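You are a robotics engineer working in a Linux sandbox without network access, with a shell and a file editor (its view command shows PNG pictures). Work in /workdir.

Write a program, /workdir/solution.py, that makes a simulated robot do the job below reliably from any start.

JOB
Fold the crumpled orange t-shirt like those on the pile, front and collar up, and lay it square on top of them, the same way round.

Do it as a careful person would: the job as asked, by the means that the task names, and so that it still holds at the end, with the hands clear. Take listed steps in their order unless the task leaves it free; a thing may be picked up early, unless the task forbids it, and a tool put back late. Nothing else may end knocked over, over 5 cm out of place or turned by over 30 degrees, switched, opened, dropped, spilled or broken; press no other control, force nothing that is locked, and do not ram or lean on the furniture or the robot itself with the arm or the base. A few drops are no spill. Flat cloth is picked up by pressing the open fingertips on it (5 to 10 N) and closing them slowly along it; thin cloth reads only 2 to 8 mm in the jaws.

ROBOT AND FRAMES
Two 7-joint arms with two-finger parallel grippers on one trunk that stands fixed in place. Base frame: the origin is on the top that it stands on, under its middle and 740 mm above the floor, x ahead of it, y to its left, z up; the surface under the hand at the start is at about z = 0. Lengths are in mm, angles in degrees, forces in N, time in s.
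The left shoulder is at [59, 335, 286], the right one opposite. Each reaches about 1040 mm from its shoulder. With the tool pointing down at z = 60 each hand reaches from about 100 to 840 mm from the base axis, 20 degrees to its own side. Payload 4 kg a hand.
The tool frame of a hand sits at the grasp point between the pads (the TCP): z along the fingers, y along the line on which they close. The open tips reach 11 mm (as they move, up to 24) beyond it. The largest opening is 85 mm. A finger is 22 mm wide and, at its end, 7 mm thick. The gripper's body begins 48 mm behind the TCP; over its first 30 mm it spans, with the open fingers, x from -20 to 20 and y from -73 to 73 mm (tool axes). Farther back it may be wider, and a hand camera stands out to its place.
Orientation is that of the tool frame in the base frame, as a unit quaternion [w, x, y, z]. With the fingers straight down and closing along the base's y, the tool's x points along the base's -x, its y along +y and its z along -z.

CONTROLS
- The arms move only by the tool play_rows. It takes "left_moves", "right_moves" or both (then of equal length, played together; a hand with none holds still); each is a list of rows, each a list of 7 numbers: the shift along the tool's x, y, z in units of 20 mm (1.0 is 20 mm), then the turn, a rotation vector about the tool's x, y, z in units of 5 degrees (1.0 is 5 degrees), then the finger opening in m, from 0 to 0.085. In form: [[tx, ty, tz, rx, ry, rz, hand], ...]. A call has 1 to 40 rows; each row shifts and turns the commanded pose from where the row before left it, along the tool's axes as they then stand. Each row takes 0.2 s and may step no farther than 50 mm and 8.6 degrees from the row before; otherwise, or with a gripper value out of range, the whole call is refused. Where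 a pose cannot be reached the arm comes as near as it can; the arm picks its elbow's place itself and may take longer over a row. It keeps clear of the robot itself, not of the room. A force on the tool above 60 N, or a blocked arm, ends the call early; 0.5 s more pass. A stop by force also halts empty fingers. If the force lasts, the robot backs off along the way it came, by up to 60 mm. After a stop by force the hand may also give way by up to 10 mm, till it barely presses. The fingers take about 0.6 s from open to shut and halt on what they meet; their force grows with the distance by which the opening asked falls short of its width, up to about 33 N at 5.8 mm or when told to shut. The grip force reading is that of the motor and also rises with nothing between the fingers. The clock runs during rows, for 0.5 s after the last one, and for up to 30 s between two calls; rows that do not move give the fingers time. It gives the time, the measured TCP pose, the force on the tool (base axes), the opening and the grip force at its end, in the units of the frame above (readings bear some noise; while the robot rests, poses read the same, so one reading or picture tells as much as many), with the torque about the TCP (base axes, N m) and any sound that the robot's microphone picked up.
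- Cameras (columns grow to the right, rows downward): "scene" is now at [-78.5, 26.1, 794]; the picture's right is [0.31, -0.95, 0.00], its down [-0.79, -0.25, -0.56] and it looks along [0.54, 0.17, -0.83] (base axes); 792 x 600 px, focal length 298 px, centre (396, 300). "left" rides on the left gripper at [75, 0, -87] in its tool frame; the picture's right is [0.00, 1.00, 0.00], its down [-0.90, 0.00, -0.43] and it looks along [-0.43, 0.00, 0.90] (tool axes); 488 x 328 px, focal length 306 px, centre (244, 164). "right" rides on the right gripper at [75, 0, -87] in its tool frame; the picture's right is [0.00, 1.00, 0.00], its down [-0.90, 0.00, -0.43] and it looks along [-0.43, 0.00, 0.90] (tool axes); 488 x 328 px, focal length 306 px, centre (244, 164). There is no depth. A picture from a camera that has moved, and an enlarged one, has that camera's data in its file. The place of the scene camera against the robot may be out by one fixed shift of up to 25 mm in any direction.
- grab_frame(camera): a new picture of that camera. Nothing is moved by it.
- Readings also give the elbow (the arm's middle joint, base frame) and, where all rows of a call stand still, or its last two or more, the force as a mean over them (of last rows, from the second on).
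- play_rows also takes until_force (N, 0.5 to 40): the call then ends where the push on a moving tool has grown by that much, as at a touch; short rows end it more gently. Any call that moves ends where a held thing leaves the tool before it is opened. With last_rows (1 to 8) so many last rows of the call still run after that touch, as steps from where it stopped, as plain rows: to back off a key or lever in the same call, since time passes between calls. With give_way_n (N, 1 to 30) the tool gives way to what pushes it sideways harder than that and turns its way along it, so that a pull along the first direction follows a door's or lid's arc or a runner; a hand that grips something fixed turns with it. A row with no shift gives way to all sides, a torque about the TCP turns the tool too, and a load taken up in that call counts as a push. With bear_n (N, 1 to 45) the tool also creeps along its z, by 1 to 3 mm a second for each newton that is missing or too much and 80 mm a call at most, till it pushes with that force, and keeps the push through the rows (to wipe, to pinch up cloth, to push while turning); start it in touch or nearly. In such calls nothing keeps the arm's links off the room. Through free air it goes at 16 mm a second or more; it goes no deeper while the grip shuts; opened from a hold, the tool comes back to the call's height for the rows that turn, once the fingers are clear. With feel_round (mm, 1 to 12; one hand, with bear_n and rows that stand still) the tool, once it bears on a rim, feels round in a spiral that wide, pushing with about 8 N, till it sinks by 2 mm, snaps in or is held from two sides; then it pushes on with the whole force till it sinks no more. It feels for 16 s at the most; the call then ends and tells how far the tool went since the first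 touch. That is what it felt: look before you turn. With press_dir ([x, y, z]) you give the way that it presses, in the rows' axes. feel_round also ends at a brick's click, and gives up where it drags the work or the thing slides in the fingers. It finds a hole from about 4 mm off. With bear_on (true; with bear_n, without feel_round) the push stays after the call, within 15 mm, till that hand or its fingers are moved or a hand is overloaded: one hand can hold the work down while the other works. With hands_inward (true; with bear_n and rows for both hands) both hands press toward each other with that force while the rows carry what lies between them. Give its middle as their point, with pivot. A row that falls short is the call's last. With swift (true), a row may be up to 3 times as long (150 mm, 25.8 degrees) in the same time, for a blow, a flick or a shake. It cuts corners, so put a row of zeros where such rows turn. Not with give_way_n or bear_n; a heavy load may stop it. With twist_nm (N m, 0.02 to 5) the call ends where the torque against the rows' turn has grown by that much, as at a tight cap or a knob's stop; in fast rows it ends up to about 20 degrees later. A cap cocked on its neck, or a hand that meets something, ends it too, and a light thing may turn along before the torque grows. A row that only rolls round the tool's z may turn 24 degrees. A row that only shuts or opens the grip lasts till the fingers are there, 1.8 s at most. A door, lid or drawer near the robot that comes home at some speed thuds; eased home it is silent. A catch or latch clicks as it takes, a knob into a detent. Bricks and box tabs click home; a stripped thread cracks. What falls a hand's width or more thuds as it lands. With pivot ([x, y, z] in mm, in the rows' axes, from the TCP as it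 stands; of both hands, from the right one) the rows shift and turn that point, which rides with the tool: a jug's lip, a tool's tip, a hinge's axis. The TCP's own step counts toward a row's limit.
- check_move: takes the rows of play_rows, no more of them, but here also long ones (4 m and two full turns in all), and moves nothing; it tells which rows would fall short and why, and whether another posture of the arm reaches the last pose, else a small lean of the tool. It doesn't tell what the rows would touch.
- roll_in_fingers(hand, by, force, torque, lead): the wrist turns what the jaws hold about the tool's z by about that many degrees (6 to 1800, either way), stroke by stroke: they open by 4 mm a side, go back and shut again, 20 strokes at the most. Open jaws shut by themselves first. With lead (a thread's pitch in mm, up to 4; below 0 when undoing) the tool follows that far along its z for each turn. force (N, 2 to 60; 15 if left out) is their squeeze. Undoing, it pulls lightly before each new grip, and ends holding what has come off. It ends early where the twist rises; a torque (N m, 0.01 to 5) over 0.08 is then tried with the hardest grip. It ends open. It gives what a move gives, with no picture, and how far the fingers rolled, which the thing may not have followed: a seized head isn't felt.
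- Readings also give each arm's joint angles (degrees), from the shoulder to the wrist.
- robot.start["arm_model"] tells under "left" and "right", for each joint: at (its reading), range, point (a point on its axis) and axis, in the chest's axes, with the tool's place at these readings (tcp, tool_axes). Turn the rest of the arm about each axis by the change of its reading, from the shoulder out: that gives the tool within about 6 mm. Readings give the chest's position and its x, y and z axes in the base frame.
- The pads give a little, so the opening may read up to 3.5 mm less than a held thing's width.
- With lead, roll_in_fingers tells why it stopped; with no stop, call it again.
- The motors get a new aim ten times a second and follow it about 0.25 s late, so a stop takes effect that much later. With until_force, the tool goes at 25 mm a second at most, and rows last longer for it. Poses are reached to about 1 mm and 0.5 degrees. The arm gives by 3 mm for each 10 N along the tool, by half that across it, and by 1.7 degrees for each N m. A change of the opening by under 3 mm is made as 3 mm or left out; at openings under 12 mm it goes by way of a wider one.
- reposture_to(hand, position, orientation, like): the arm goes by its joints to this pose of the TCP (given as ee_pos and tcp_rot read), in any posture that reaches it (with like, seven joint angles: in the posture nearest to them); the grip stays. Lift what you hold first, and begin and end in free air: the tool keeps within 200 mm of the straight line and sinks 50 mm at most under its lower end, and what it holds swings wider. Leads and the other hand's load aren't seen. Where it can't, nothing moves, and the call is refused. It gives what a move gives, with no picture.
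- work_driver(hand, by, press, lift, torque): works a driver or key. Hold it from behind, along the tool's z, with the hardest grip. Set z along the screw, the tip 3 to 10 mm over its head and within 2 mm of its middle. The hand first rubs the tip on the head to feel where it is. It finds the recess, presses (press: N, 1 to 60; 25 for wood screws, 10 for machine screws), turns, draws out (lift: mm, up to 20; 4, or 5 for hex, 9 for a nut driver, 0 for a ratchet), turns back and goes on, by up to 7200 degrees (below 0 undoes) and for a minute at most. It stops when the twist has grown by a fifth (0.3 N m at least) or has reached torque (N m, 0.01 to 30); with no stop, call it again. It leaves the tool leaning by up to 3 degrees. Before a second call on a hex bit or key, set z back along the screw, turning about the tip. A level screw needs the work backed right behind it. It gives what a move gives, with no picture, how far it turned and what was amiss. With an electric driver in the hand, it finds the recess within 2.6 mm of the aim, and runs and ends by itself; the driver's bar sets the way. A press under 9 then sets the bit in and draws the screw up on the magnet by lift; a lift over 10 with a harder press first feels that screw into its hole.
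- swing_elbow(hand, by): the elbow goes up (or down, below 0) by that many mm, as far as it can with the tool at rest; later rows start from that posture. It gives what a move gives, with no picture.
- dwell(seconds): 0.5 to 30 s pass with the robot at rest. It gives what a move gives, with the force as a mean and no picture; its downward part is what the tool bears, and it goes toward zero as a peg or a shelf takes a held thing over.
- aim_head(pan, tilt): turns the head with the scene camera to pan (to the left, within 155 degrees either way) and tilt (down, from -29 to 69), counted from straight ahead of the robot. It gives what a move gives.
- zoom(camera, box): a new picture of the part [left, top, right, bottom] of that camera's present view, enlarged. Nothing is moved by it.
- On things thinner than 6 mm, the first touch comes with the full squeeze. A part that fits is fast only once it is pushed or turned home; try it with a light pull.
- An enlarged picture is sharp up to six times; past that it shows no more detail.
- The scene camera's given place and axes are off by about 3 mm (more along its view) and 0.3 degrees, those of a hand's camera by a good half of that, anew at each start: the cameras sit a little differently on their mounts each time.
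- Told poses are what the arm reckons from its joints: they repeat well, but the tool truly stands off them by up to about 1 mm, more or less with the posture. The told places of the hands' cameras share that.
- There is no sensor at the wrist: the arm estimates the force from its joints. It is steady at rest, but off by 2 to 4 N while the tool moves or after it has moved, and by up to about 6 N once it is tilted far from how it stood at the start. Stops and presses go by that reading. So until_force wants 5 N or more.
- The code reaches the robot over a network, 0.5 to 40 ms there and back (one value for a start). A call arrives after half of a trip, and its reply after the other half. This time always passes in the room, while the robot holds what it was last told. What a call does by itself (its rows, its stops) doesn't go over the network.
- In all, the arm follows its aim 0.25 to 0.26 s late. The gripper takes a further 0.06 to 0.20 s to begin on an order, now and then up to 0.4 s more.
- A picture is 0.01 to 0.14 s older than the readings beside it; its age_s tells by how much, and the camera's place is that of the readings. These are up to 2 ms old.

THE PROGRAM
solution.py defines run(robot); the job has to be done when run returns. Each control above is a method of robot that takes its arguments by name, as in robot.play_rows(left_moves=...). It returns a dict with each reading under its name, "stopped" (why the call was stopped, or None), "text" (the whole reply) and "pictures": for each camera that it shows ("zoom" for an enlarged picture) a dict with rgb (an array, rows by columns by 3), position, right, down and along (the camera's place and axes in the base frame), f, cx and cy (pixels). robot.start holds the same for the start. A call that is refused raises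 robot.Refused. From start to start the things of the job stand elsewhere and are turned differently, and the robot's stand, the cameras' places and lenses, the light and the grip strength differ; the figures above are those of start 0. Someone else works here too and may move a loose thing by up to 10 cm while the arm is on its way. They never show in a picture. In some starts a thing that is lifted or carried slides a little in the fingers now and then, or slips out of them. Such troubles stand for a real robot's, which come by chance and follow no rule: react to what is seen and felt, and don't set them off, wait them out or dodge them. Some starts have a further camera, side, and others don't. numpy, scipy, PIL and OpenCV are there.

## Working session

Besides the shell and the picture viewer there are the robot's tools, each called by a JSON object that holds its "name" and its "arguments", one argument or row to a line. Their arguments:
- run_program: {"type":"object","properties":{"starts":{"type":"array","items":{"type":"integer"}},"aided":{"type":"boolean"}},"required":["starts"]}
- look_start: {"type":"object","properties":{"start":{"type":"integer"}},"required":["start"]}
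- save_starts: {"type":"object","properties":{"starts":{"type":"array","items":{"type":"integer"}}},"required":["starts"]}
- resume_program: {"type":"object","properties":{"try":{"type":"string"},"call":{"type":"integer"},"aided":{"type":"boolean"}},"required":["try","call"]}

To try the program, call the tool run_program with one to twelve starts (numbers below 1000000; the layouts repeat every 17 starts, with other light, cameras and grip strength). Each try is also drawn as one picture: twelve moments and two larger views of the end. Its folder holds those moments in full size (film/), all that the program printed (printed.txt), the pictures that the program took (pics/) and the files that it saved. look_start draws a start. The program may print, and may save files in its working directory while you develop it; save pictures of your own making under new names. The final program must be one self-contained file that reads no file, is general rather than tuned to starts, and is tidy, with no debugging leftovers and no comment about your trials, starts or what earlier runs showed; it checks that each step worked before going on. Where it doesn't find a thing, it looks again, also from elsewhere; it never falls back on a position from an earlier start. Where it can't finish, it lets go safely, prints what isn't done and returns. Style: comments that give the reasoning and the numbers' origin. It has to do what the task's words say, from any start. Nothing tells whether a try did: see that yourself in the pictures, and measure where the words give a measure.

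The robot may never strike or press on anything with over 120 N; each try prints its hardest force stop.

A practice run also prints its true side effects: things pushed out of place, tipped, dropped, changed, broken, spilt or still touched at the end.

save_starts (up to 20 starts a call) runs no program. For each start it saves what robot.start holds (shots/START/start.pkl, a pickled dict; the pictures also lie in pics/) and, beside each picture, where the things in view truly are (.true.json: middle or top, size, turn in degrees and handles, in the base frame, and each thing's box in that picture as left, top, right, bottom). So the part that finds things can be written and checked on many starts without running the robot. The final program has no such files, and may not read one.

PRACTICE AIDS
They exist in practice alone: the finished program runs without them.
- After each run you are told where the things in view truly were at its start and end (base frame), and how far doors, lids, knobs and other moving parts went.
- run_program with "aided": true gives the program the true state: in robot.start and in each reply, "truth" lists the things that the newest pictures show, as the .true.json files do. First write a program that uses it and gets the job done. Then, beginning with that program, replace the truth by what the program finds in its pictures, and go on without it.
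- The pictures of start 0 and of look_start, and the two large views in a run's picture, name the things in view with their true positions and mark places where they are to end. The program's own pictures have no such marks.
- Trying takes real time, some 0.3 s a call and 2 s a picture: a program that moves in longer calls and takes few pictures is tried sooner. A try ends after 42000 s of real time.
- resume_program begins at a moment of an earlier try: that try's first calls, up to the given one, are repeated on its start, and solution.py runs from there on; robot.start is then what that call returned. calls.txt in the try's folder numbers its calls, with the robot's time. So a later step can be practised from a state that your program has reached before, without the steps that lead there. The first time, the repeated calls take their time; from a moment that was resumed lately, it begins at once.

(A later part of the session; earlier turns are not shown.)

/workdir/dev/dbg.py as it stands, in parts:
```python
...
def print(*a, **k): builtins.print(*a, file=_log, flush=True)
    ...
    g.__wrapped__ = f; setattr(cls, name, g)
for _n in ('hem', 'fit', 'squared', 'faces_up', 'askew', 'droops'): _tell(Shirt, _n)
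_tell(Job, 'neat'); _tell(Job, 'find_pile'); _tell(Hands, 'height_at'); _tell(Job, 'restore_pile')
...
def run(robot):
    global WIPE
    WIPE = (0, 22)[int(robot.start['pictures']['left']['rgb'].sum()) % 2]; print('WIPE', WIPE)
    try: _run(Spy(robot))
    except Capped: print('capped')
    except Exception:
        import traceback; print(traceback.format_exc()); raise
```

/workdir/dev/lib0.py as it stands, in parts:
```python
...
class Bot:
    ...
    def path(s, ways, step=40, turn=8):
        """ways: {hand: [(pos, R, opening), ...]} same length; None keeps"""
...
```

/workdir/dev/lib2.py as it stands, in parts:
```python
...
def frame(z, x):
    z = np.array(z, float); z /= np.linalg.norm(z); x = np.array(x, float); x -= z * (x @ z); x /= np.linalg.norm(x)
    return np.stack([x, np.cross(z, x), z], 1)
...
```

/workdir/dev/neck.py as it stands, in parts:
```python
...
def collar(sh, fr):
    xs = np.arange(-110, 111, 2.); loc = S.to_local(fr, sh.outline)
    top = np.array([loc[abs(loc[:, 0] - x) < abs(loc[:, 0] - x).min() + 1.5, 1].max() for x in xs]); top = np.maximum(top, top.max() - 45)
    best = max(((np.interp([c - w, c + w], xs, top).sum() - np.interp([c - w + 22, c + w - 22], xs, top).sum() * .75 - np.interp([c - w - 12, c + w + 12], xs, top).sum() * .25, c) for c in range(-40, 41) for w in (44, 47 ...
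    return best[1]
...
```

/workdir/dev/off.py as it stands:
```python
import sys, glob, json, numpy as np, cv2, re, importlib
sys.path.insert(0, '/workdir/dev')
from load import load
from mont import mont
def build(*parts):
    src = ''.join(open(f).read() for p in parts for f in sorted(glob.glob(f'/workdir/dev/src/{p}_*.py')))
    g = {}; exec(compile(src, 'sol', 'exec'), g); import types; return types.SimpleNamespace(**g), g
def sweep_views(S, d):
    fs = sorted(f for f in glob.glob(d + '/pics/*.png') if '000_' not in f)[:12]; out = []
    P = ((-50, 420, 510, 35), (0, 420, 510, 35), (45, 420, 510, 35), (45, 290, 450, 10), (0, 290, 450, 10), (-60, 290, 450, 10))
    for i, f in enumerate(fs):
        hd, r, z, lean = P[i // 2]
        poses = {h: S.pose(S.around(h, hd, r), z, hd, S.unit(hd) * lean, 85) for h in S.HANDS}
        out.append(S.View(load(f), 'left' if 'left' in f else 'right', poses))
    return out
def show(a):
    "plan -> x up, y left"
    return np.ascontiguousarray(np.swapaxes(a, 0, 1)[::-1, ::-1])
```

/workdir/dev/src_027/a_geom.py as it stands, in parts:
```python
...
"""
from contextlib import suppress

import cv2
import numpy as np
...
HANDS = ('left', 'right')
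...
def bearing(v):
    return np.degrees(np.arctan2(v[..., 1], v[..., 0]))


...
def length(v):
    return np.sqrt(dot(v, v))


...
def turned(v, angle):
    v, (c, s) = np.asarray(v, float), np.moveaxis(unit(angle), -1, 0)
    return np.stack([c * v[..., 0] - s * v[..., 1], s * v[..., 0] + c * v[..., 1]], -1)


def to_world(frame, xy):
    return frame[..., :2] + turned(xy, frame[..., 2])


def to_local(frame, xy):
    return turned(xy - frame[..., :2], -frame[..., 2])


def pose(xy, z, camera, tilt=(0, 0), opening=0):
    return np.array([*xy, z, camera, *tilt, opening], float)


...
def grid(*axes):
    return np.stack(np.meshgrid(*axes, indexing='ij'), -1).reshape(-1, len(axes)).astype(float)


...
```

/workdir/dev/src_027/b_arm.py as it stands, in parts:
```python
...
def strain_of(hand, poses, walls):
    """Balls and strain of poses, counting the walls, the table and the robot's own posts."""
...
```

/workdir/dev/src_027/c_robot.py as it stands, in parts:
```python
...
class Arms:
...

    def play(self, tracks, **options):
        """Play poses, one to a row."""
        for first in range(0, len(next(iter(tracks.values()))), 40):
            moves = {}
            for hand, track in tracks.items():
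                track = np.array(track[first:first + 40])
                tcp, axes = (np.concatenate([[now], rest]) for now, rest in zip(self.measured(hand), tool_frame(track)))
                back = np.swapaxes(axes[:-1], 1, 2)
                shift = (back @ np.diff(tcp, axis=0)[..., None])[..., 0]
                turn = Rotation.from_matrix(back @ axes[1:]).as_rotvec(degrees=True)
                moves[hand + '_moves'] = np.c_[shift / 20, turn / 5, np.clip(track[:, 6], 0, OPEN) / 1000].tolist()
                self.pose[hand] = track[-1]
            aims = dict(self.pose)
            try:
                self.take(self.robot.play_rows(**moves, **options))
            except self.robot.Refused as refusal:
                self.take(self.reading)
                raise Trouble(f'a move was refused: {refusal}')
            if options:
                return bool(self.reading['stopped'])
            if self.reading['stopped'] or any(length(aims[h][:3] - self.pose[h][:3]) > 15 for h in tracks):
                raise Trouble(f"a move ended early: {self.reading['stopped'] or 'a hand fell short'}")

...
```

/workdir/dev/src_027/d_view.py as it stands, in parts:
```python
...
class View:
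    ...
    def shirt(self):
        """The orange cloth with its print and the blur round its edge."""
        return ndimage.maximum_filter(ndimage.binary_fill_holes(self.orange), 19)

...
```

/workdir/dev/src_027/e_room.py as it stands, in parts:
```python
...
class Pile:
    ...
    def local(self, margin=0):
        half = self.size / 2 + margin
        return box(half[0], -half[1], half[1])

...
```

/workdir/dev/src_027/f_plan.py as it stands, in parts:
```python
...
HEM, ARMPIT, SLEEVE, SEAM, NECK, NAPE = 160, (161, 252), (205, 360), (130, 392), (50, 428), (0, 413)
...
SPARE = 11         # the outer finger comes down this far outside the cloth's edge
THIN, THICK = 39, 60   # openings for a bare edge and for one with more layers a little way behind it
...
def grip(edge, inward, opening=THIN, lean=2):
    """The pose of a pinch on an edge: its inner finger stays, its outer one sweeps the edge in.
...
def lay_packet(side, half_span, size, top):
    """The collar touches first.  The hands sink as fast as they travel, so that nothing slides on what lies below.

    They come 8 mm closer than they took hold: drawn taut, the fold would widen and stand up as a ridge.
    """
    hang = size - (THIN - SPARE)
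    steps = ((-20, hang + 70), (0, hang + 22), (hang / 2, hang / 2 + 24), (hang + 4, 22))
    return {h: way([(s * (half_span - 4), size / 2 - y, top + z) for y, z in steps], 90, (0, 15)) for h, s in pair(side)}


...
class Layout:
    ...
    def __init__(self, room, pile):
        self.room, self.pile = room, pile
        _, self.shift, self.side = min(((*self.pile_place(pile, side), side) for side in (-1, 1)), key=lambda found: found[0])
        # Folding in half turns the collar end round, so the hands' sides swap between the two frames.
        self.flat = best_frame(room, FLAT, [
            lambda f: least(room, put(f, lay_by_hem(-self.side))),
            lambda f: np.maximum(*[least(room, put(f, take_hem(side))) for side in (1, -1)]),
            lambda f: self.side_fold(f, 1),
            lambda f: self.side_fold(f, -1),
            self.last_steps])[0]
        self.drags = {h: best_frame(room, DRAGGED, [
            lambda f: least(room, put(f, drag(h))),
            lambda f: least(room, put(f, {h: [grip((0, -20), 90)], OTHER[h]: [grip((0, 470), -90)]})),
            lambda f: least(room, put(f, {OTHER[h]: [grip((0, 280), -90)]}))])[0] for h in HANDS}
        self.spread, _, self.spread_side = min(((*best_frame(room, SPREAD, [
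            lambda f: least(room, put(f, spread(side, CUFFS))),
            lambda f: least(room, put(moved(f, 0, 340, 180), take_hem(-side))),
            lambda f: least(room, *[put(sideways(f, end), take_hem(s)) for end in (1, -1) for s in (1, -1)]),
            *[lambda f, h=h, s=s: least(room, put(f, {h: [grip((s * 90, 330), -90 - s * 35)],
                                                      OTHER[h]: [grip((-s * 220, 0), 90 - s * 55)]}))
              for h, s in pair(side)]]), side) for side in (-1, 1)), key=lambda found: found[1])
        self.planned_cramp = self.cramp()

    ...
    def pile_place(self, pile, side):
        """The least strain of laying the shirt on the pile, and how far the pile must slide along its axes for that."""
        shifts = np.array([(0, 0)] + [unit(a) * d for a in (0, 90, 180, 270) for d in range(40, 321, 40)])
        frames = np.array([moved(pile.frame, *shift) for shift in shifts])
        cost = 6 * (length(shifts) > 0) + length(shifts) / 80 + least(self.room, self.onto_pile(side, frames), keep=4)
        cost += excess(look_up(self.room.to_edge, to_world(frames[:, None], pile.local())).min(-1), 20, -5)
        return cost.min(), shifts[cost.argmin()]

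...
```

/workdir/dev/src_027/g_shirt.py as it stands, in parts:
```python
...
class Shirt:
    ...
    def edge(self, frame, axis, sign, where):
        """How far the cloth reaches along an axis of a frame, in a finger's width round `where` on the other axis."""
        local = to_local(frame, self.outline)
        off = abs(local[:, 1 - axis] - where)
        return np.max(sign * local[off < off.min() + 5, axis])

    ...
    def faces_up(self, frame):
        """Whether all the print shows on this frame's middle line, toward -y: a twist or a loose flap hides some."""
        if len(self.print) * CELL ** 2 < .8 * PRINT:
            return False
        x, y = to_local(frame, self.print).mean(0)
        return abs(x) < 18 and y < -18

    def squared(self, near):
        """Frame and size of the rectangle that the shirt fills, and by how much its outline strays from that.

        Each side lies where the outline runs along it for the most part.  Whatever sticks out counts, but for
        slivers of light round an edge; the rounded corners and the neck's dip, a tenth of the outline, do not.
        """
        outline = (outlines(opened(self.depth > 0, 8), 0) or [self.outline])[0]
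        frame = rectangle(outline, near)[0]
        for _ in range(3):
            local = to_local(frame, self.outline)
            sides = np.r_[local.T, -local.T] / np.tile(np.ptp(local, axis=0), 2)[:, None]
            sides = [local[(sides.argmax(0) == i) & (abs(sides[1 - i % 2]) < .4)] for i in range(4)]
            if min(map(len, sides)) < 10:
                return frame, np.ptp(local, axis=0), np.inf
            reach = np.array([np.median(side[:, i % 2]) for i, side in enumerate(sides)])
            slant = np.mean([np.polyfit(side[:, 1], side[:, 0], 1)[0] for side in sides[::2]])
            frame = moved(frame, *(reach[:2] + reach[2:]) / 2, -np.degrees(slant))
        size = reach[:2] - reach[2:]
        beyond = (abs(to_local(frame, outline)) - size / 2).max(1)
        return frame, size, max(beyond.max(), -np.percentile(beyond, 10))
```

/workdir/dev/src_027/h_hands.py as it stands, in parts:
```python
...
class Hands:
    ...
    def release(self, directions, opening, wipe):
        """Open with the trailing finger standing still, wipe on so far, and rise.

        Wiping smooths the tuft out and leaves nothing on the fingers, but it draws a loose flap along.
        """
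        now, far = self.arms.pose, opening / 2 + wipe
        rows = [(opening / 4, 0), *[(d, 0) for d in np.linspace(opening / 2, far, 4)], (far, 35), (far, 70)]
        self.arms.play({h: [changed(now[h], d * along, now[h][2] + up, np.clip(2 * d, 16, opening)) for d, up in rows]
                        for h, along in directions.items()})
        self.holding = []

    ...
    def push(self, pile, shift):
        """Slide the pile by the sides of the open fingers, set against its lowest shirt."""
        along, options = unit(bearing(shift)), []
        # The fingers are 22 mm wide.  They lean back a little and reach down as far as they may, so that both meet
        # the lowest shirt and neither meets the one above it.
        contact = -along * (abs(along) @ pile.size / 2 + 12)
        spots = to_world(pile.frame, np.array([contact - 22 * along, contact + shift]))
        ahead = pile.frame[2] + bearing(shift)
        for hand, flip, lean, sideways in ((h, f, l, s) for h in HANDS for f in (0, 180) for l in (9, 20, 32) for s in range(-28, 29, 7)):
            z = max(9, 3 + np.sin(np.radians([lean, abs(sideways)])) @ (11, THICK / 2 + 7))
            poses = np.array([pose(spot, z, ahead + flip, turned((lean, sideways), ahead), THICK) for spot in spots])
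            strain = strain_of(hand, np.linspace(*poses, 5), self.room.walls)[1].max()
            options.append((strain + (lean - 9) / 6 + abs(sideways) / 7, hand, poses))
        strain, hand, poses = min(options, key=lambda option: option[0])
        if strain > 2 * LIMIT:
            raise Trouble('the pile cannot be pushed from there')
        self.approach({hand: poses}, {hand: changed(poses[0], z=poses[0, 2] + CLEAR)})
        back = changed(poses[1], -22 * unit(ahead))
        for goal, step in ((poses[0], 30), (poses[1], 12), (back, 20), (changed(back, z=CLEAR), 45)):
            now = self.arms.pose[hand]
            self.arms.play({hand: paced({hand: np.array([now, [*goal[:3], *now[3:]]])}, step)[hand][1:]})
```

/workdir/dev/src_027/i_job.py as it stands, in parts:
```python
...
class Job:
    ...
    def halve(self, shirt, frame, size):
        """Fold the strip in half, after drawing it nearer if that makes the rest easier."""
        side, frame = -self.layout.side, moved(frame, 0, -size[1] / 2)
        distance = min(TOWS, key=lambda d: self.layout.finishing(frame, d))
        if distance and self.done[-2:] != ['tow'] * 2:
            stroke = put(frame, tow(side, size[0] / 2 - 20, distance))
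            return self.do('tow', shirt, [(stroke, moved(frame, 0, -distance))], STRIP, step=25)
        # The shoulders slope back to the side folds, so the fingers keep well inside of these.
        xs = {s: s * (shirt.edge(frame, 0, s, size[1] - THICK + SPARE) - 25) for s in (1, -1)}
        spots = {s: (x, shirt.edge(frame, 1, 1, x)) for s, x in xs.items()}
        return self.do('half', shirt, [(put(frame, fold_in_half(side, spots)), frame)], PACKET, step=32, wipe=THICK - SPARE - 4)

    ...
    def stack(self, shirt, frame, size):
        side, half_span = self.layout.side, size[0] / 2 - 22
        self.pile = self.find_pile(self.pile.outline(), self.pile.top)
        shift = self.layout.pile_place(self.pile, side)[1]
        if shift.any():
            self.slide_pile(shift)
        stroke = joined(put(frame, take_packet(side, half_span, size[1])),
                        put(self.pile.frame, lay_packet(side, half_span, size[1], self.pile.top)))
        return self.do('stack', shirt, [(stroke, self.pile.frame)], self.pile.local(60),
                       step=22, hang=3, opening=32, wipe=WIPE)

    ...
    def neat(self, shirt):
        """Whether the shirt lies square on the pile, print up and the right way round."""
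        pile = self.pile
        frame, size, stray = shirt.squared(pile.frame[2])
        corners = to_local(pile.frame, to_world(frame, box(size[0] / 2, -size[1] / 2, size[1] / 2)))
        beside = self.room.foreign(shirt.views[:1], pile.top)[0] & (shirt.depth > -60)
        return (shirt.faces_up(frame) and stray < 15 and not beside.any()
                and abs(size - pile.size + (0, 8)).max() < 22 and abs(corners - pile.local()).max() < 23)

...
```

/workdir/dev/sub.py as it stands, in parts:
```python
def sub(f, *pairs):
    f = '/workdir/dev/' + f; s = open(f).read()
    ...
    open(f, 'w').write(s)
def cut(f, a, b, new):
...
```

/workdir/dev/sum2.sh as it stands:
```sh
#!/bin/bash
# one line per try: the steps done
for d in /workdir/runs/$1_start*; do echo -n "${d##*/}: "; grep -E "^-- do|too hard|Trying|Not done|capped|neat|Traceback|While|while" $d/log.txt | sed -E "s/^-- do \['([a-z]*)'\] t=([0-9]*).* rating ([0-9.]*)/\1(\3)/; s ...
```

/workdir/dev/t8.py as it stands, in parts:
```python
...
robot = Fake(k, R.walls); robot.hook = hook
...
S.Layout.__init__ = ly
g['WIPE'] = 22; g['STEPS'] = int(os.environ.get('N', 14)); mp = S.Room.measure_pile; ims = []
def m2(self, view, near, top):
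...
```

```bash
cd /workdir/dev; timeout 500 python3 neck.py "025 026 027"
```

```text
/025_start17 hem  15/ 13  one  12/ 15 [89. 92. 82.] side   9/ 11 [192. 184. 170.] tow  15/ 20 [200. 185. 170.] half -14/-19 [193. 191. 199.] stack  13/ 12 [206. 220. 204.] 
/025_start17 hem -10/ -9  one  -8/ -7 [84. 83. 80.] 
/025_start20 hem  15/ 12  one  12/  6 [90. 89. 86.] side  12/  8 [189. 184. 173.] tow  12/ 10 [187. 183. 173.] half  -4/ -1 [185. 197. 203.] 
/025_start20 hem -11/ -8  one -17/-16 [86. 87. 84.] side  -8/-10 [179. 189. 188.] tow  -8/ -6 [178. 188. 186.] half  15/ -1 [194. 197. 195.] 
/025_start23 hem -11/ -5  one  -7/ -2 [94. 93. 93.] side -13/-10 [185. 182. 177.] tow -10/ -6 [187. 184. 177.] half  16/ 29 [184. 184. 181.] stack  23/ 16 [176. 173. 179.] 
/025_start24 hem  -8/ 11  one -14/ -8 [91. 94. 94.] side -11/-36 [192. 193. 196.] tow -10/-31 [194. 196. 195.] half  14/ 10 [206. 210. 214.] half  12/ 10 [206. 210. 215.] 
/025_start31 hem  -1/  0  one   4/  4 [90. 96. 93.] side  -5/ -6 [188. 185. 175.] tow  -3/ -2 [188. 185. 173.] half   2/ 31 [185. 188. 189.] stack   7/  3 [186. 186. 188.] 
/025_start32 hem  -2/ -2  one   9/  6 [ 88.  94. 103.] side   3/  0 [183. 195. 205.] tow   4/  0 [186. 195. 206.] half   0/  4 [215. 215. 207.] 
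/025_start70 hem  -3/ -4  one  -1/ -2 [99. 92. 87.] side  -1/  0 [193. 183. 170.] half   5/-15 [186. 192. 197.] stack  -9/ -7 [186. 190. 196.] 
/025_start70 hem  -5/ -5  one  -5/ -4 [91. 91. 81.] side  13/ 11 [193. 198. 191.] half -24/-20 [208. 209. 203.] stack -16/-17 [210. 210. 208.] 
/025_start77 hem  -1/  2  one  -5/ -4 [86. 88. 85.] side  -1/  0 [187. 184. 177.] half  -3/ -5 [191. 193. 190.] stack  -7/ -8 [189. 194. 195.] 
/025_start79 hem  -6/ -4  one  -3/ -2 [90. 91. 86.] side  -4/ -4 [187. 185. 174.] half   5/  4 [186. 190. 188.] stack  -0/ -3 [188. 188. 195.] 
/026_start12 hem -10/-10  one  -1/  3 [ 89.  96. 106.] side  -6/ -5 [183. 193. 203.] tow  -2/ -3 [184. 194. 203.] half   5/  9 [203. 203. 199.] stack  -5/ -4 [201. 216. 227.] 
/026_start18 hem  -6/ -8  one  -4/ -4 [85. 85. 79.] side   5/  6 [189. 187. 176.] tow   5/  5 [190. 188. 177.] 
/026_start20 hem -11/-16  one -11/-16 [92. 99. 98.] side -14/-18 [185. 192. 194.] tow -13/-13 [185. 194. 196.] half  10/ 10 [197. 196. 197.] stack   3/  3 [184. 199. 210.] 
/026_start22 hem  -2/  2  one   5/ 10 [89. 91. 95.] side  -1/  1 [180. 183. 181.] tow   1/  2 [179. 183. 182.] half  -8/ 23 [181. 180. 176.] stack -14/-19 [176. 190. 205.] 
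/026_start24 hem   1/  0  one   6/  8 [89. 93. 91.] side   1/  2 [186. 184. 177.] tow   1/  4 [185. 184. 177.] 
/026_start25 hem  -5/ -8  one  -3/ -5 [90. 93. 89.] side   1/ -1 [188. 192. 185.] tow   2/  6 [188. 189. 183.] half  -4/ -4 [195. 196. 188.] stack  -6/-11 [182. 204. 192.] 
/026_start27 hem  11/ 10  one   9/ 27 [88. 88. 89.] side  10/ 31 [195. 190. 186.] tow  11/ 11 [192. 190. 186.] 
/026_start31 hem  -1/ -3  one   1/  1 [91. 86. 86.] side   9/ 10 [195. 189. 185.] tow  13/ 12 [196. 191. 184.] half   8/ 33 [198. 202. 203.] 
/026_start32 hem -12/-16  one  -3/ -8 [79. 91. 89.] side  -2/ -6 [183. 192. 189.] tow   1/  2 [185. 191. 189.] half -14/-23 [201. 205. 190.] stack  -4/ -8 [194. 211. 212.] 
s/026_start4 hem   1/ -2  one   4/ -2 [92. 96. 98.] side   1/ -4 [187. 190. 195.] tow   2/ -4 [186. 192. 194.] half   1/  8 [190. 189. 190.] stack  -3/ -5 [188. 197. 203.] 
/026_start70 hem  -6/ -3  one   3/  4 [95. 94. 90.] side  -0/  2 [191. 188. 182.] half  -4/-35 [192. 203. 194.] 
/026_start77 hem  -8/ -5  one  -5/ -2 [88. 88. 85.] side  -4/ -2 [178. 178. 174.] half  10/  8 [177. 182. 180.] stack   5/  0 [173. 179. 188.] 
/027_start35 hem  -9/-12  one  -9/-10 [81. 85. 79.] side  -0/ -2 [187. 185. 179.] tow   1/ -5 [188. 190. 178.] half  -2/ -2 [190. 194. 187.] stack   3/  8 [179. 193. 195.] 
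/027_start37 hem   3/ -2  one  -1/ -4 [84. 81. 76.] side   5/  2 [187. 180. 168.] tow   9/  8 [189. 182. 165.] half   1/  0 [182. 193. 196.] stack -14/ -9 [172. 187. 198.] 
/027_start39 hem   5/ -1  one   3/ -3 [88. 85. 79.] side  13/  7 [189. 186. 178.] tow  11/  9 [191. 186. 177.] half -16/-13 [192. 192. 192.] stack -24/-22 [174. 193. 202.] 
/027_start40 hem   0/ -2  one   2/  0 [88. 91. 87.] side   3/  2 [184. 187. 177.] tow   5/  6 [185. 184. 175.] half -14/-14 [189. 194. 194.] stack -13/-13 [175. 188. 193.] 
/027_start41 hem  -2/ -4  one  -0/ -2 [87. 91. 96.] side  -7/-10 [182. 185. 183.] tow  -3/ -6 [186. 185. 183.] half  -4/ -2 [189. 190. 188.] stack -14/-16 [178. 192. 207.] 
/027_start42 hem   0/  3  one   6/  9 [91. 92. 93.] side  -0/  4 [183. 182. 179.] tow   3/  4 [185. 181. 177.] half  -2/ 29 [184. 184. 186.] stack  -6/ -7 [171. 182. 192.] 
/027_start44 hem  -4/  2  one  -3/  3 [84. 86. 83.] side  -3/  2 [185. 180. 170.] tow   1/  5 [187. 180. 169.] half   8/ 16 [180. 185. 185.] 
/027_start44 hem -11/ -4  
/027_start46 hem   4/  2  one   5/  2 [89. 88. 86.] side   6/  6 [183. 181. 177.] tow   7/  6 [183. 183. 176.] half  -5/ -3 [186. 189. 188.] stack -13/-10 [174. 193. 202.] 
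/027_start48 hem  -7/ -2  one  -8/ -5 [85. 86. 82.] side  -3/  0 [186. 185. 175.] tow  -3/  0 [187. 185. 174.] half  -7/ -4 [187. 188. 186.] stack  -4/ -3 [177. 187. 191.] 
/027_start60 hem   4/  2  one  -7/ -8 [75. 90. 91.] 
/027_start60 hem   2/  2  one   3/  5 [96. 93. 92.] side  -2/  0 [190. 181. 173.] half   5/  3 [181. 186. 191.] 
/027_start62 hem  -0/  2  one   3/  3 [91. 90. 88.] side   0/  3 [187. 190. 181.] half -11/ -8 [192. 199. 198.] stack  -0/ -8 [174. 191. 199.] 
/027_start87 hem   4/  3  one   8/  9 [90. 89. 84.] side   2/  3 [182. 171. 165.] half -28/-26 [177. 182. 182.] stack -27/-36 [170. 189. 195.] 
hem mean [-2.  0.] sd [7. 4.] max err 19.0
one mean [-0.  1. 89. 90. 88.] sd [7. 4. 4. 4. 7.] max err 18.0
side mean [  0.  -0. 187. 186. 181.] sd [7. 6. 4. 5. 9.] max err 25.0
tow mean [  2.  -1. 187. 187. 182.] sd [ 7.  5.  5.  4. 10.] max err 21.0
half mean [ -1.   2. 191. 194. 193.] sd [11. 13.  9.  9.  9.] max err 31.0
stack mean [ -5.  -2. 183. 194. 199.] sd [11.  4. 11. 11. 10.] max err 9.0
```

```bash
cd /workdir/dev; ./sum2.sh 027; ./sum2.sh 026; ls ../runs/027_start39 | head -30; ls ../runs/027_start39/pics | wc -l
```

```text
027_start35: heap(0.4) tip(0.9) spread(0.5) spread(1.1) hem(114.8) X hem(2.0) hem(2.2) side(0.0) side(0.9) tow(1.9) half(5.7) stack(5.1) neat False heap(0.4) tip(0.4) spread(0.5) spread(0.4) hem(111.0) X hem(2.0) hem(2.2) capped 
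027_start37: heap(0.4) tip(0.4) spread(0.4) spread(0.5) hem(7.6) hem(2.4) side(0.0) side(0.9) tow(3.1) half(9.7) stack(5.1) neat True 
027_start39: heap(0.4) tip(0.5) spread(0.4) spread(1.0) hem(5.8) hem(2.2) hem(2.9) side(0.0) side(0.9) tow(2.4) half(6.1) stack(5.1) neat True 
027_start40: heap(0.4) tip(0.6) spread(0.4) spread(0.4) hem(5.0) side(0.0) side(2.2) tow(2.1) half(6.2) stack(5.0) neat True 
027_start41: heap(0.4) tip(0.5) spread(0.5) spread(0.5) hem(119.2) X hem(2.0) side(0.0) side(2.2) tow(2.1) half(5.5) stack(5.1) neat True 
027_start42: heap(0.4) tip(0.5) spread(0.5) spread(0.4) hem(36.3) X hem(7.3) hem(6.2) hem(2.0) side(0.0) side(2.2) tow(2.1) half(7.0) stack(5.3) neat True 
027_start44: heap(0.4) tip(0.5) spread(0.4) spread(1.0) spread(1.1) hem(108.5) X hem(1.9) hem(2.0) side(0.0) side(0.9) tow(2.3) half(8.1) heap(0.4) tip(0.5) spread(0.4) spread(0.4) hem(105.7) X hem(1.9) hem(5.2) side(0.1) capped 
027_start46: heap(0.4) tip(1.1) spread(0.4) spread(0.7) spread(0.5) spread(0.7) spread(1.9) spread(2.2) hem(107.7) X hem(1.9) hem(4.4) side(2.1) side(1.0) tow(1.8) half(6.2) stack(5.1) neat True 
027_start48: heap(0.5) tip(0.5) spread(0.5) spread(4.4) hem(10.6) X hem(109.4) X hem(10.6) side(0.2) side(7.5) tow(3.7) half(10.3) stack(5.9) neat True 
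027_start60: heap(0.8) tip(0.1) spread(6.2) spread(10.6) hem(3.3) hem(5.2) hem(3.5) side(9.5) heap(0.1) tip(0.1) spread(6.2) hem(3.3) side(4.3) side(0.1) half(3.4) stack(1.8) [a move ended early: a hand fell short] heap(0.6) capped 
027_start62: heap(0.8) tip(0.1) spread(2.6) spread(14.6) [no free way for the hands] spread(15.5) [no free way for the hands] spread(14.9) [no free way for the hands] heap(0.1) tip(0.1) spread(2.6) spread(8.0) [no free way for the hands] spread(2.8) hem(135.6) X hem(1.6) hem(4.1) side(2.8) side(0.1) half(0.5) stack(1.2) neat True 
027_start87: heap(0.8) tip(0.1) spread(2.6) spread(2.8) hem(1.4) spread(2.8) hem(1.4) side(3.2) side(0.1) half(11.1) stack(1.2) neat True 
026_start12: heap(0.4) tip(0.6) [a hand holds no cloth] tip(0.5) spread(0.5) spread(1.1) spread(0.4) hem(142.1) X hem(292.7) X hem(142.1) X hem(292.7) X spread(0.5) hem(109.9) X hem(2.3) side(0.1) side(2.4) tow(2.7) half(5.5) stack(4.9) neat False heap(0.4) tip(0.5) spread(0.5) spread(1.1) hem(258.0) X hem(141.1) X hem(258.0) X hem(141.1) X spread(0.4) capped 
026_start18: heap(0.4) tip(1.1) spread(0.4) spread(1.2) hem(2.3) spread(3.2) hem(102.7) X hem(2.3) spread(3.6) hem(109.8) X hem(2.3) side(0.1) side(2.8) tow(2.4) half(6.6) [a move ended early: a hand fell short] while letting go: a move ended early: a hand fell short heap(0.4) tip(0.4) spread(0.5) capped 
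026_start20: heap(0.4) tip(0.5) spread(0.4) hem(106.9) X hem(1.9) side(0.0) side(2.2) tow(2.2) half(4.2) stack(5.2) neat False heap(0.4) tip(0.5) spread(0.5) spread(0.6) hem(477.9) X hem(396.5) X hem(477.9) X hem(396.5) X spread(0.4) hem(121.1) X hem(1.9) hem(2.0) hem(2.1) capped 
026_start22: heap(0.4) tip(0.5) spread(0.5) hem(114.8) X hem(2.1) hem(2.2) side(0.0) side(2.3) tow(1.6) half(7.9) stack(5.4) neat True 
026_start24: heap(0.4) tip(0.4) spread(0.4) spread(1.2) hem(102.8) X hem(2.3) hem(2.3) side(0.1) side(2.2) tow(2.4) half(6.5) [a move ended early: a hand fell short] while letting go: a move ended early: a hand fell short heap(0.4) tip(0.5) spread(0.4) spread(1.1) hem(113.5) X hem(53.1) X hem(113.5) X hem(53.1) X spread(0.5) hem(6.3) capped 
026_start25: heap(0.4) tip(0.4) spread(0.4) spread(0.5) spread(1.1) hem(112.5) X hem(2.1) hem(2.2) hem(2.2) side(0.0) side(1.0) tow(2.4) half(9.3) stack(5.2) neat True 
026_start27: heap(0.4) tip(1.1) spread(0.4) spread(1.2) hem(115.5) X hem(2.3) hem(2.3) side(0.1) side(3.3) tow(3.8) half(7.6) [a move ended early: a hand fell short] while letting go: a move ended early: a hand fell short heap(0.4) tip(0.4) spread(0.4) spread(1.6) hem(104.4) X hem(2.3) hem(2.3) capped 
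026_start31: heap(0.5) tip(0.5) spread(0.5) spread(0.9) hem(114.3) X hem(1.7) hem(2.2) side(1.6) side(1.9) tow(3.6) half(11.3) heap(0.5) tip(0.5) spread(0.6) spread(1.0) spread(4.1) [a move ended early: a hand fell short] spread(4.0) [a move ended early: a hand fell short] spread(3.8) [a move ended early: a hand fell short] heap(0.5) tip(0.5) capped 
026_start32: heap(0.4) tip(0.4) spread(0.4) spread(1.1) hem(107.0) X hem(2.3) side(0.1) side(3.6) tow(3.4) half(7.8) stack(5.1) neat True 
026_start4: heap(0.4) tip(0.5) spread(0.4) spread(0.8) spread(2.5) hem(107.5) X hem(2.1) side(0.0) side(2.2) tow(1.4) half(4.9) stack(5.1) neat True 
026_start70: heap(0.8) tip(0.1) spread(2.6) spread(3.0) hem(1.4) hem(2.6) hem(1.6) side(3.1) side(0.1) half(0.6) heap(0.1) tip(0.1) spread(2.5) spread(17.1) [no free way for the hands] spread(24.1) X heap(0.1) tip(0.1) spread(2.5) spread(3.0) hem(1.4) capped 
026_start77: heap(0.8) tip(1.7) spread(5.6) spread(8.1) [a move ended early: a hand fell short] hem(3.1) hem(3.7) hem(3.5) side(3.7) side(0.1) half(1.2) stack(2.5) neat True 
calls.txt
film
film.png
log.txt
pics
printed.txt
shirt_110.txt
shirt_124.txt
shirt_137.txt
shirt_149.txt
shirt_166.txt
shirt_178.txt
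shirt_200.txt
shirt_33.txt
shirt_43.txt
shirt_54.txt
shirt_66.txt
shirt_79.txt
shirt_96.txt
solution.py
state_106.txt
state_120.txt
state_135.txt
state_147.txt
state_159.txt
state_175.txt
state_196.txt
state_31.txt
state_40.txt
state_52.txt
132
```

```bash
cd /workdir/dev; cat > /tmp/ed.py <<'EOF'
import sys; sys.path.insert(0, '/workdir/dev')
from sub import *
sub('src/i_job.py', """self.pile.local(60),
                       step=22, hang=3, opening=32, wipe=WIPE)""", """self.pile.local(60), step=22, hang=3, opening=32, wipe=22)""",
"""        # The shoulders slope back to the side folds, so the fingers keep well inside of these.
        xs = {s: s * (shirt.edge(frame, 0, s, size[1] - THICK + SPARE) - 25) for s in (1, -1)}
""", """        # The shoulders slope back to the side folds, so the fingers keep well inside of these;
        # but hands that are less than 130 mm apart have to lean away from each other.
        edges = {s: shirt.edge(frame, 0, s, size[1] - THICK + SPARE) for s in (1, -1)}
        xs = {s: s * np.clip(65, edge - 25, edge - 18) for s, edge in edges.items()}
""",
"""        return (shirt.faces_up(frame) and stray < 15 and not beside.any()
""", """        return (shirt.faces_up(frame) and abs(shirt.collar(frame)) < 22 and stray < 15 and not beside.any()
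""", "print up and the right way round.", "the right way round, with print and collar in the middle.")
sub('src/g_shirt.py', """    def squared(self, near):""", """    def collar(self, frame):
        \"\"\"How far the collar is off the middle of the folded shirt: its two points stand out of the edge at +y.\"\"\"
        xs = np.arange(-110, 111, 2)
        x, y = to_local(frame, self.outline).T
        off = abs(x - xs[:, None])
        top = np.where(off < off.min(1, keepdims=True) + 1.5, y, y.max() - 45).max(1)
        middle, half = grid(range(-40, 41), NECK[0] + np.arange(-6, 4, 3)).T
        inside, points, outside = (np.interp(middle - half - d, xs, top) + np.interp(middle + half + d, xs, top) for d in (-22, 0, 12))
        return middle[np.argmax(points - .75 * inside - .25 * outside)]

    def squared(self, near):""")
sub('src/f_plan.py', "They come 8 mm closer", "They come 4 mm closer", "(s * (half_span - 4), size", "(s * (half_span - 2), size",
    "grip((-s * 220, 0), 90 - s * 55)", "grip((-s * 190, -22), 90 - s * 25)")
sub('src/c_robot.py', """    def play(self, tracks, **options):
        \"\"\"Play poses, one to a row.\"\"\"""", """    def play(self, tracks, leeway=15, **options):
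        \"\"\"Play poses, one to a row.  With options, tell whether they ended the move; without, the hands must arrive.\"\"\"""",
    "self.pose[h][:3]) > 15 for h in tracks", "self.pose[h][:3]) > leeway for h in tracks")
sub('src/h_hands.py', """                        for h, along in directions.items()})""", """                        for h, along in directions.items()}, leeway=50)""")
cut('src/h_hands.py', "        # The fingers are 22 mm wide.  They lean back", "            strain = strain_of(hand, np.linspace(*poses, 5)", """        # The fingers are 22 mm wide.  They lean back a little and reach down as far as they may, so that both meet
        # the lowest shirt and neither meets the one above it.  A hand that has to lean sideways opens less,
        # so that one finger is at most 12 mm higher than the other.
        contact = -along * (abs(along) @ pile.size / 2 + 12)
        spots = to_world(pile.frame, np.array([contact - 22 * along, contact + shift]))
        ahead = pile.frame[2] + bearing(shift)
        for hand, flip, lean, sideways in product(HANDS, (0, 180), (9, 20, 32), range(-21, 22, 7)):
            slopes = np.sin(np.radians([lean, abs(sideways)]))
            opening = min(12 / max(slopes[1], .01) - 14, THICK)
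            z = max(9, 3 + slopes @ (11, opening / 2 + 7))
            poses = np.array([pose(spot, z, ahead + flip, turned((lean, sideways), ahead), opening) for spot in spots])
""")
sub('src/a_geom.py', "from contextlib import suppress\n", "from contextlib import suppress\nfrom itertools import product\n")
sub('src/f_plan.py', "length(shifts) / 80", "length(shifts) / 40")
sub('dbg.py', """    global WIPE
    WIPE = (0, 22)[int(robot.start['pictures']['left']['rgb'].sum()) % 2]; print('WIPE', WIPE)
""", "", "'askew', 'droops')", "'askew', 'droops', 'collar')")
sub('t8.py', "g['WIPE'] = 22; ", "")
EOF
python3 /tmp/ed.py && ./build.sh && timeout 200 python3 neck.py "025 026 027" | tail -2; timeout 300 python3 t16.py
```

```text
1836 solution.py
half mean [ -1.   2. 191. 194. 193.] sd [11. 13.  9.  9.  9.] max err 31.0
stack mean [ -5.  -2. 183. 194. 199.] sd [11.  4. 11. 11. 10.] max err 9.0
0 flat [259.  19. 326.] spread [175. 306. 250.] {'left': array([336., 565., 194.]), 'right': array([154.,  61., 300.])} side 1 shift [0. 0.] cpu 18
    left hang to edge 338.0    right hang to edge 111.0    left hang to edge 170.0    right hang to edge -28.0    left hang to edge 126.0    right hang to edge 160.0
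   hem keep/flip [2.7, 6.9] from spread [2.0, 99.8]
   shoulders [82.9, 2.3]
   finishing [367.1, 229.3, 181.8, 137.3, 96.8, 60.2, 29.8, 21.1, 17.9, 20.2, 22.7, 25.8, 28.6, 30.2] pile 2.6 sides 0.0 1.1
14 flat [210.   5. 320.] spread [175. 285. 244.] {'left': array([266., 530., 204.]), 'right': array([161., -16., 306.])} side 1 shift [0. 0.] cpu 13
    left hang to edge 356.0    right hang to edge 88.0    left hang to edge 116.0    right hang to edge -36.0    left hang to edge 118.0    right hang to edge 147.0
   hem keep/flip [1.6, 5.3] from spread [1.4, 107.3]
   shoulders [88.2, 1.2]
   finishing [199.3, 89.1, 52.1, 26.5, 23.3, 24.7, 30.7, 50.9, 70.6, 96.1, 89.1, 108.5, 121.6, 116.3] pile 1.7 sides 0.1 1.3
2 flat [399. 110. 170.] spread [399.  40. 146.] {'left': array([406.,  89., 184.]), 'right': array([ 455., -429.,   10.])} side -1 shift [  0. 160.] cpu 18
    left hang to edge 272.0    right hang to edge 186.0    left hang to edge 74.0    right hang to edge 284.0    left hang to edge 218.0    right hang to edge 276.0
   hem keep/flip [1.6, 2.9] from spread [51.0, 1.5]
   shoulders [3.0, 109.9]
   finishing [2.5, 61.8, 127.3, 248.8, 395.5, 528.9, 636.6, 694.5, 732.3, 740.3, 744.4, 768.8, 804.3, 876.0] pile 11.4 sides 4.2 0.1
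9 flat [329. 145. 176.] spread [371.  54. 144.] {'left': array([406.,  96., 184.]), 'right': array([ 441., -429.,   10.])} side -1 shift [  0. 200.] cpu 20
    left hang to edge 294.0    right hang to edge 156.0    left hang to edge 89.0    right hang to edge 276.0    left hang to edge 166.0    right hang to edge 238.0
   hem keep/flip [3.8, 4.7] from spread [34.1, 3.8]
   shoulders [7.9, 24.7]
   finishing [3.5, 21.4, 62.2, 132.3, 223.8, 380.3, 506.2, 594.2, 649.5, 688.7, 704.2, 725.9, 754.0, 810.4] pile 13.2 sides 5.5 0.2
```

```bash
cd /workdir/runs; grep -h "^layout" 027_start{37,48,60,62}/log.txt | sed 's/array//g'; grep -E "push|thing|find_pile" 027_start62/log.txt | cut -c1-260 | tail -32
```

```text
layout {'shift': ([0., 0.]), 'side': 1, 'flat': ([259.,  19., 326.]), 'drags': {'left': ([336., 565., 194.]), 'right': ([189.,  19., 306.])}, 'spread': ([175., 306., 250.]), 'spread_side': -1, 'planned_cramp': np.float64(2.8974048599427746)}
layout {'shift': ([0., 0.]), 'side': 1, 'flat': ([210.,  -9., 320.]), 'drags': {'left': ([280., 530., 200.]), 'right': ([154., -16., 306.])}, 'spread': ([175., 299., 240.]), 'spread_side': -1, 'planned_cramp': np.float64(5.392209247871896)}
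layout {'shift': ([  0., 200.]), 'side': -1, 'flat': ([350., 145., 170.]), 'drags': {'left': ([406.,  96., 184.]), 'right': ([ 441., -429.,   10.])}, 'spread': ([ 294., -205.,  354.]), 'spread_side': -1, 'planned_cramp': np.float64(0.02572906932279827)}
layout {'shift': ([0., 0.]), 'side': -1, 'flat': ([336., 180., 174.]), 'drags': {'left': ([210., 201., 194.]), 'right': ([ 266., -275.,  346.])}, 'spread': ([ 294., -205.,  354.]), 'spread_side': -1, 'planned_cramp': np.float64(0.9786609949772096)}
layout {'shift': ([  0., 160.]), 'side': -1, 'flat': ([399., 110., 170.]), 'drags': {'left': ([504., 110., 174.]), 'right': ([ 476., -464.,    6.])}, 'spread': ([ 196., -135.,  276.]), 'spread_side': -1, 'planned_cramp': np.float64(0.0)}
== step after call 38 things [(array([452., 335.]), 729), (array([ 125., -556.]), 405)] ['heap']
   thing {'name': 'shallow wash basket', 'centre': [458.0, 340.0, 28.0], 'size': [240.0, 260.0, 55.0], 'yaw': -82.0, 'tilt': 0, 'foot_top_z': [0.0, 55.0]}
== step after call 51 things [(array([444., 337.]), 718), (array([ 125., -556.]), 405)] ['heap', 'tip']
== step after call 63 things [(array([444., 337.]), 718), (array([ 125., -556.]), 405)] ['heap', 'tip', 'spread']
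== step after call 69 things [(array([420., 350.]), 712), (array([ 118., -564.]), 404)] ['heap', 'tip', 'spread']
== step after call 74 things [(array([420., 350.]), 712), (array([ 118., -564.]), 404)] ['heap', 'tip', 'spread']
== step after call 79 things [(array([420., 350.]), 712), (array([ 118., -564.]), 404)] ['heap', 'tip', 'spread']
== step after call 89 things [(array([420., 350.]), 712), (array([ 118., -564.]), 404)] ['heap']
== step after call 100 things [(array([422., 356.]), 711), (array([ 134., -554.]), 399)] ['heap', 'tip']
== step after call 113 things [(array([422., 356.]), 711), (array([ 130., -556.]), 404)] ['heap', 'tip', 'spread']
== step after call 119 things [(array([433., 357.]), 710), (array([ 132., -552.]), 402)] ['heap', 'tip', 'spread']
== step after call 134 things [(array([439., 354.]), 708), (array([ 133., -553.]), 400)] ['tip', 'spread', 'spread']
== step after call 147 things [(array([436., 357.]), 693), (array([ 130., -557.]), 398)] ['spread', 'spread', 'hem']
== step after call 164 things [(array([459., 365.]), 666), (array([ 130., -558.]), 397)] ['spread', 'hem', 'hem']
== step after call 176 things [(array([456., 368.]), 674), (array([ 129., -556.]), 402)] ['hem', 'hem', 'side']
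== step after call 190 things [(array([456., 368.]), 674), (array([ 129., -556.]), 402)] ['hem', 'side', 'side']
== step after call 201 things [(array([455., 353.]), 708), (array([ 129., -556.]), 402)] ['side', 'side', 'half']
   find_pile {'frame': array([ 126., -556.,  -88.]), 'size': array([191., 227.]), 'top': np.float64(39.489151025528166), 'body': array([184., 215.])}
#211 [2762s t=475.6 cpu0.0] push4  [275,-44,261] F[0,2,0] o85.3 g0 q[57,19,-4,92,1,69,89] | [-25,-566,30] F[-1,1,0] o60.3 g0 q[-120,37,-10,127,6,34,107]
#212 [2767s t=479.3 cpu0.0] push16  [275,-44,260] F[0,2,0] o85.3 g0 q[57,19,-4,92,1,69,89] | [158,-561,34] F[-2,1,0] o60.3 g0 q[-92,35,-16,131,-4,27,84]
#213 [2767s t=480.2 cpu0.0] push2  [275,-44,260] F[0,2,0] o85.3 g0 q[57,19,-4,92,1,69,89] | [135,-561,31] F[0,0,0] o60.3 g0 q[-96,36,-16,132,-2,27,87]
#214 [2768s t=481.1 cpu0.0] push2  [275,-44,260] F[0,2,-1] o85.3 g0 q[57,19,-4,92,1,69,89] | [136,-560,114] F[0,1,0] o60.3 g0 q[-99,22,-18,128,-5,44,87]
   thing {'name': 'folded small t-shirt', 'centre': [285.0, -517.0, 31.0], 'size': [189.0, 229.0, 21.0], 'yaw': -72.0, 'tilt': 0, 'foot_top_z': [21.0, 42.0]}
   thing {'name': 'folded small t-shirt', 'centre': [277.0, -522.0, 10.0], 'size': [189.0, 229.0, 21.0], 'yaw': -74.0, 'tilt': 0, 'foot_top_z': [-2.0, 22.0]}
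   find_pile {'frame': array([ 287., -520.,  -72.]), 'size': array([193., 227.]), 'top': np.float64(39.489151025528166), 'body': array([186., 215.])}
== step after call 229 things [(array([445., 355.]), 703), (array([ 282., -521.]), 427), (array([  57., -488.]), 38)] ['side', 'half', 'stack']
#245 [2999s t=527.1 cpu0.0] push4  [170,-86,262] F[0,0,-1] o85.3 g0 q[75,19,0,92,0,69,0] | [430,-473,28] F[-1,0,1] o61.1 g0 q[-12,41,8,109,1,38,-144]
#246 [3020s t=530.8 cpu0.0] push16  [170,-86,262] F[0,0,-1] o85.3 g0 q[75,19,0,92,0,69,0] | [252,-530,29] F[0,0,0] o60.3 g0 q[-31,33,10,134,8,18,-130]
#247 [3024s t=531.7 cpu0.0] push2  [170,-86,262] F[0,0,-1] o85.3 g0 q[75,19,0,92,0,69,0] | [274,-524,27] F[0,-1,0] o60.3 g0 q[-28,34,10,132,6,20,-132]
#248 [3024s t=532.8 cpu0.0] push2  [170,-86,262] F[0,0,-1] o85.3 g0 q[75,19,0,92,0,69,0] | [273,-524,114] F[0,0,0] o60.3 g0 q[-28,20,9,127,7,39,-131]
   thing {'name': 'folded small t-shirt', 'centre': [133.0, -573.0, 31.0], 'size': [189.0, 229.0, 21.0], 'yaw': -71.0, 'tilt': 0, 'foot_top_z': [21.0, 42.0]}
   thing {'name': 'folded small t-shirt', 'centre': [138.0, -574.0, 10.0], 'size': [189.0, 229.0, 21.0], 'yaw': -72.0, 'tilt': 0, 'foot_top_z': [-2.0, 22.0]}
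```

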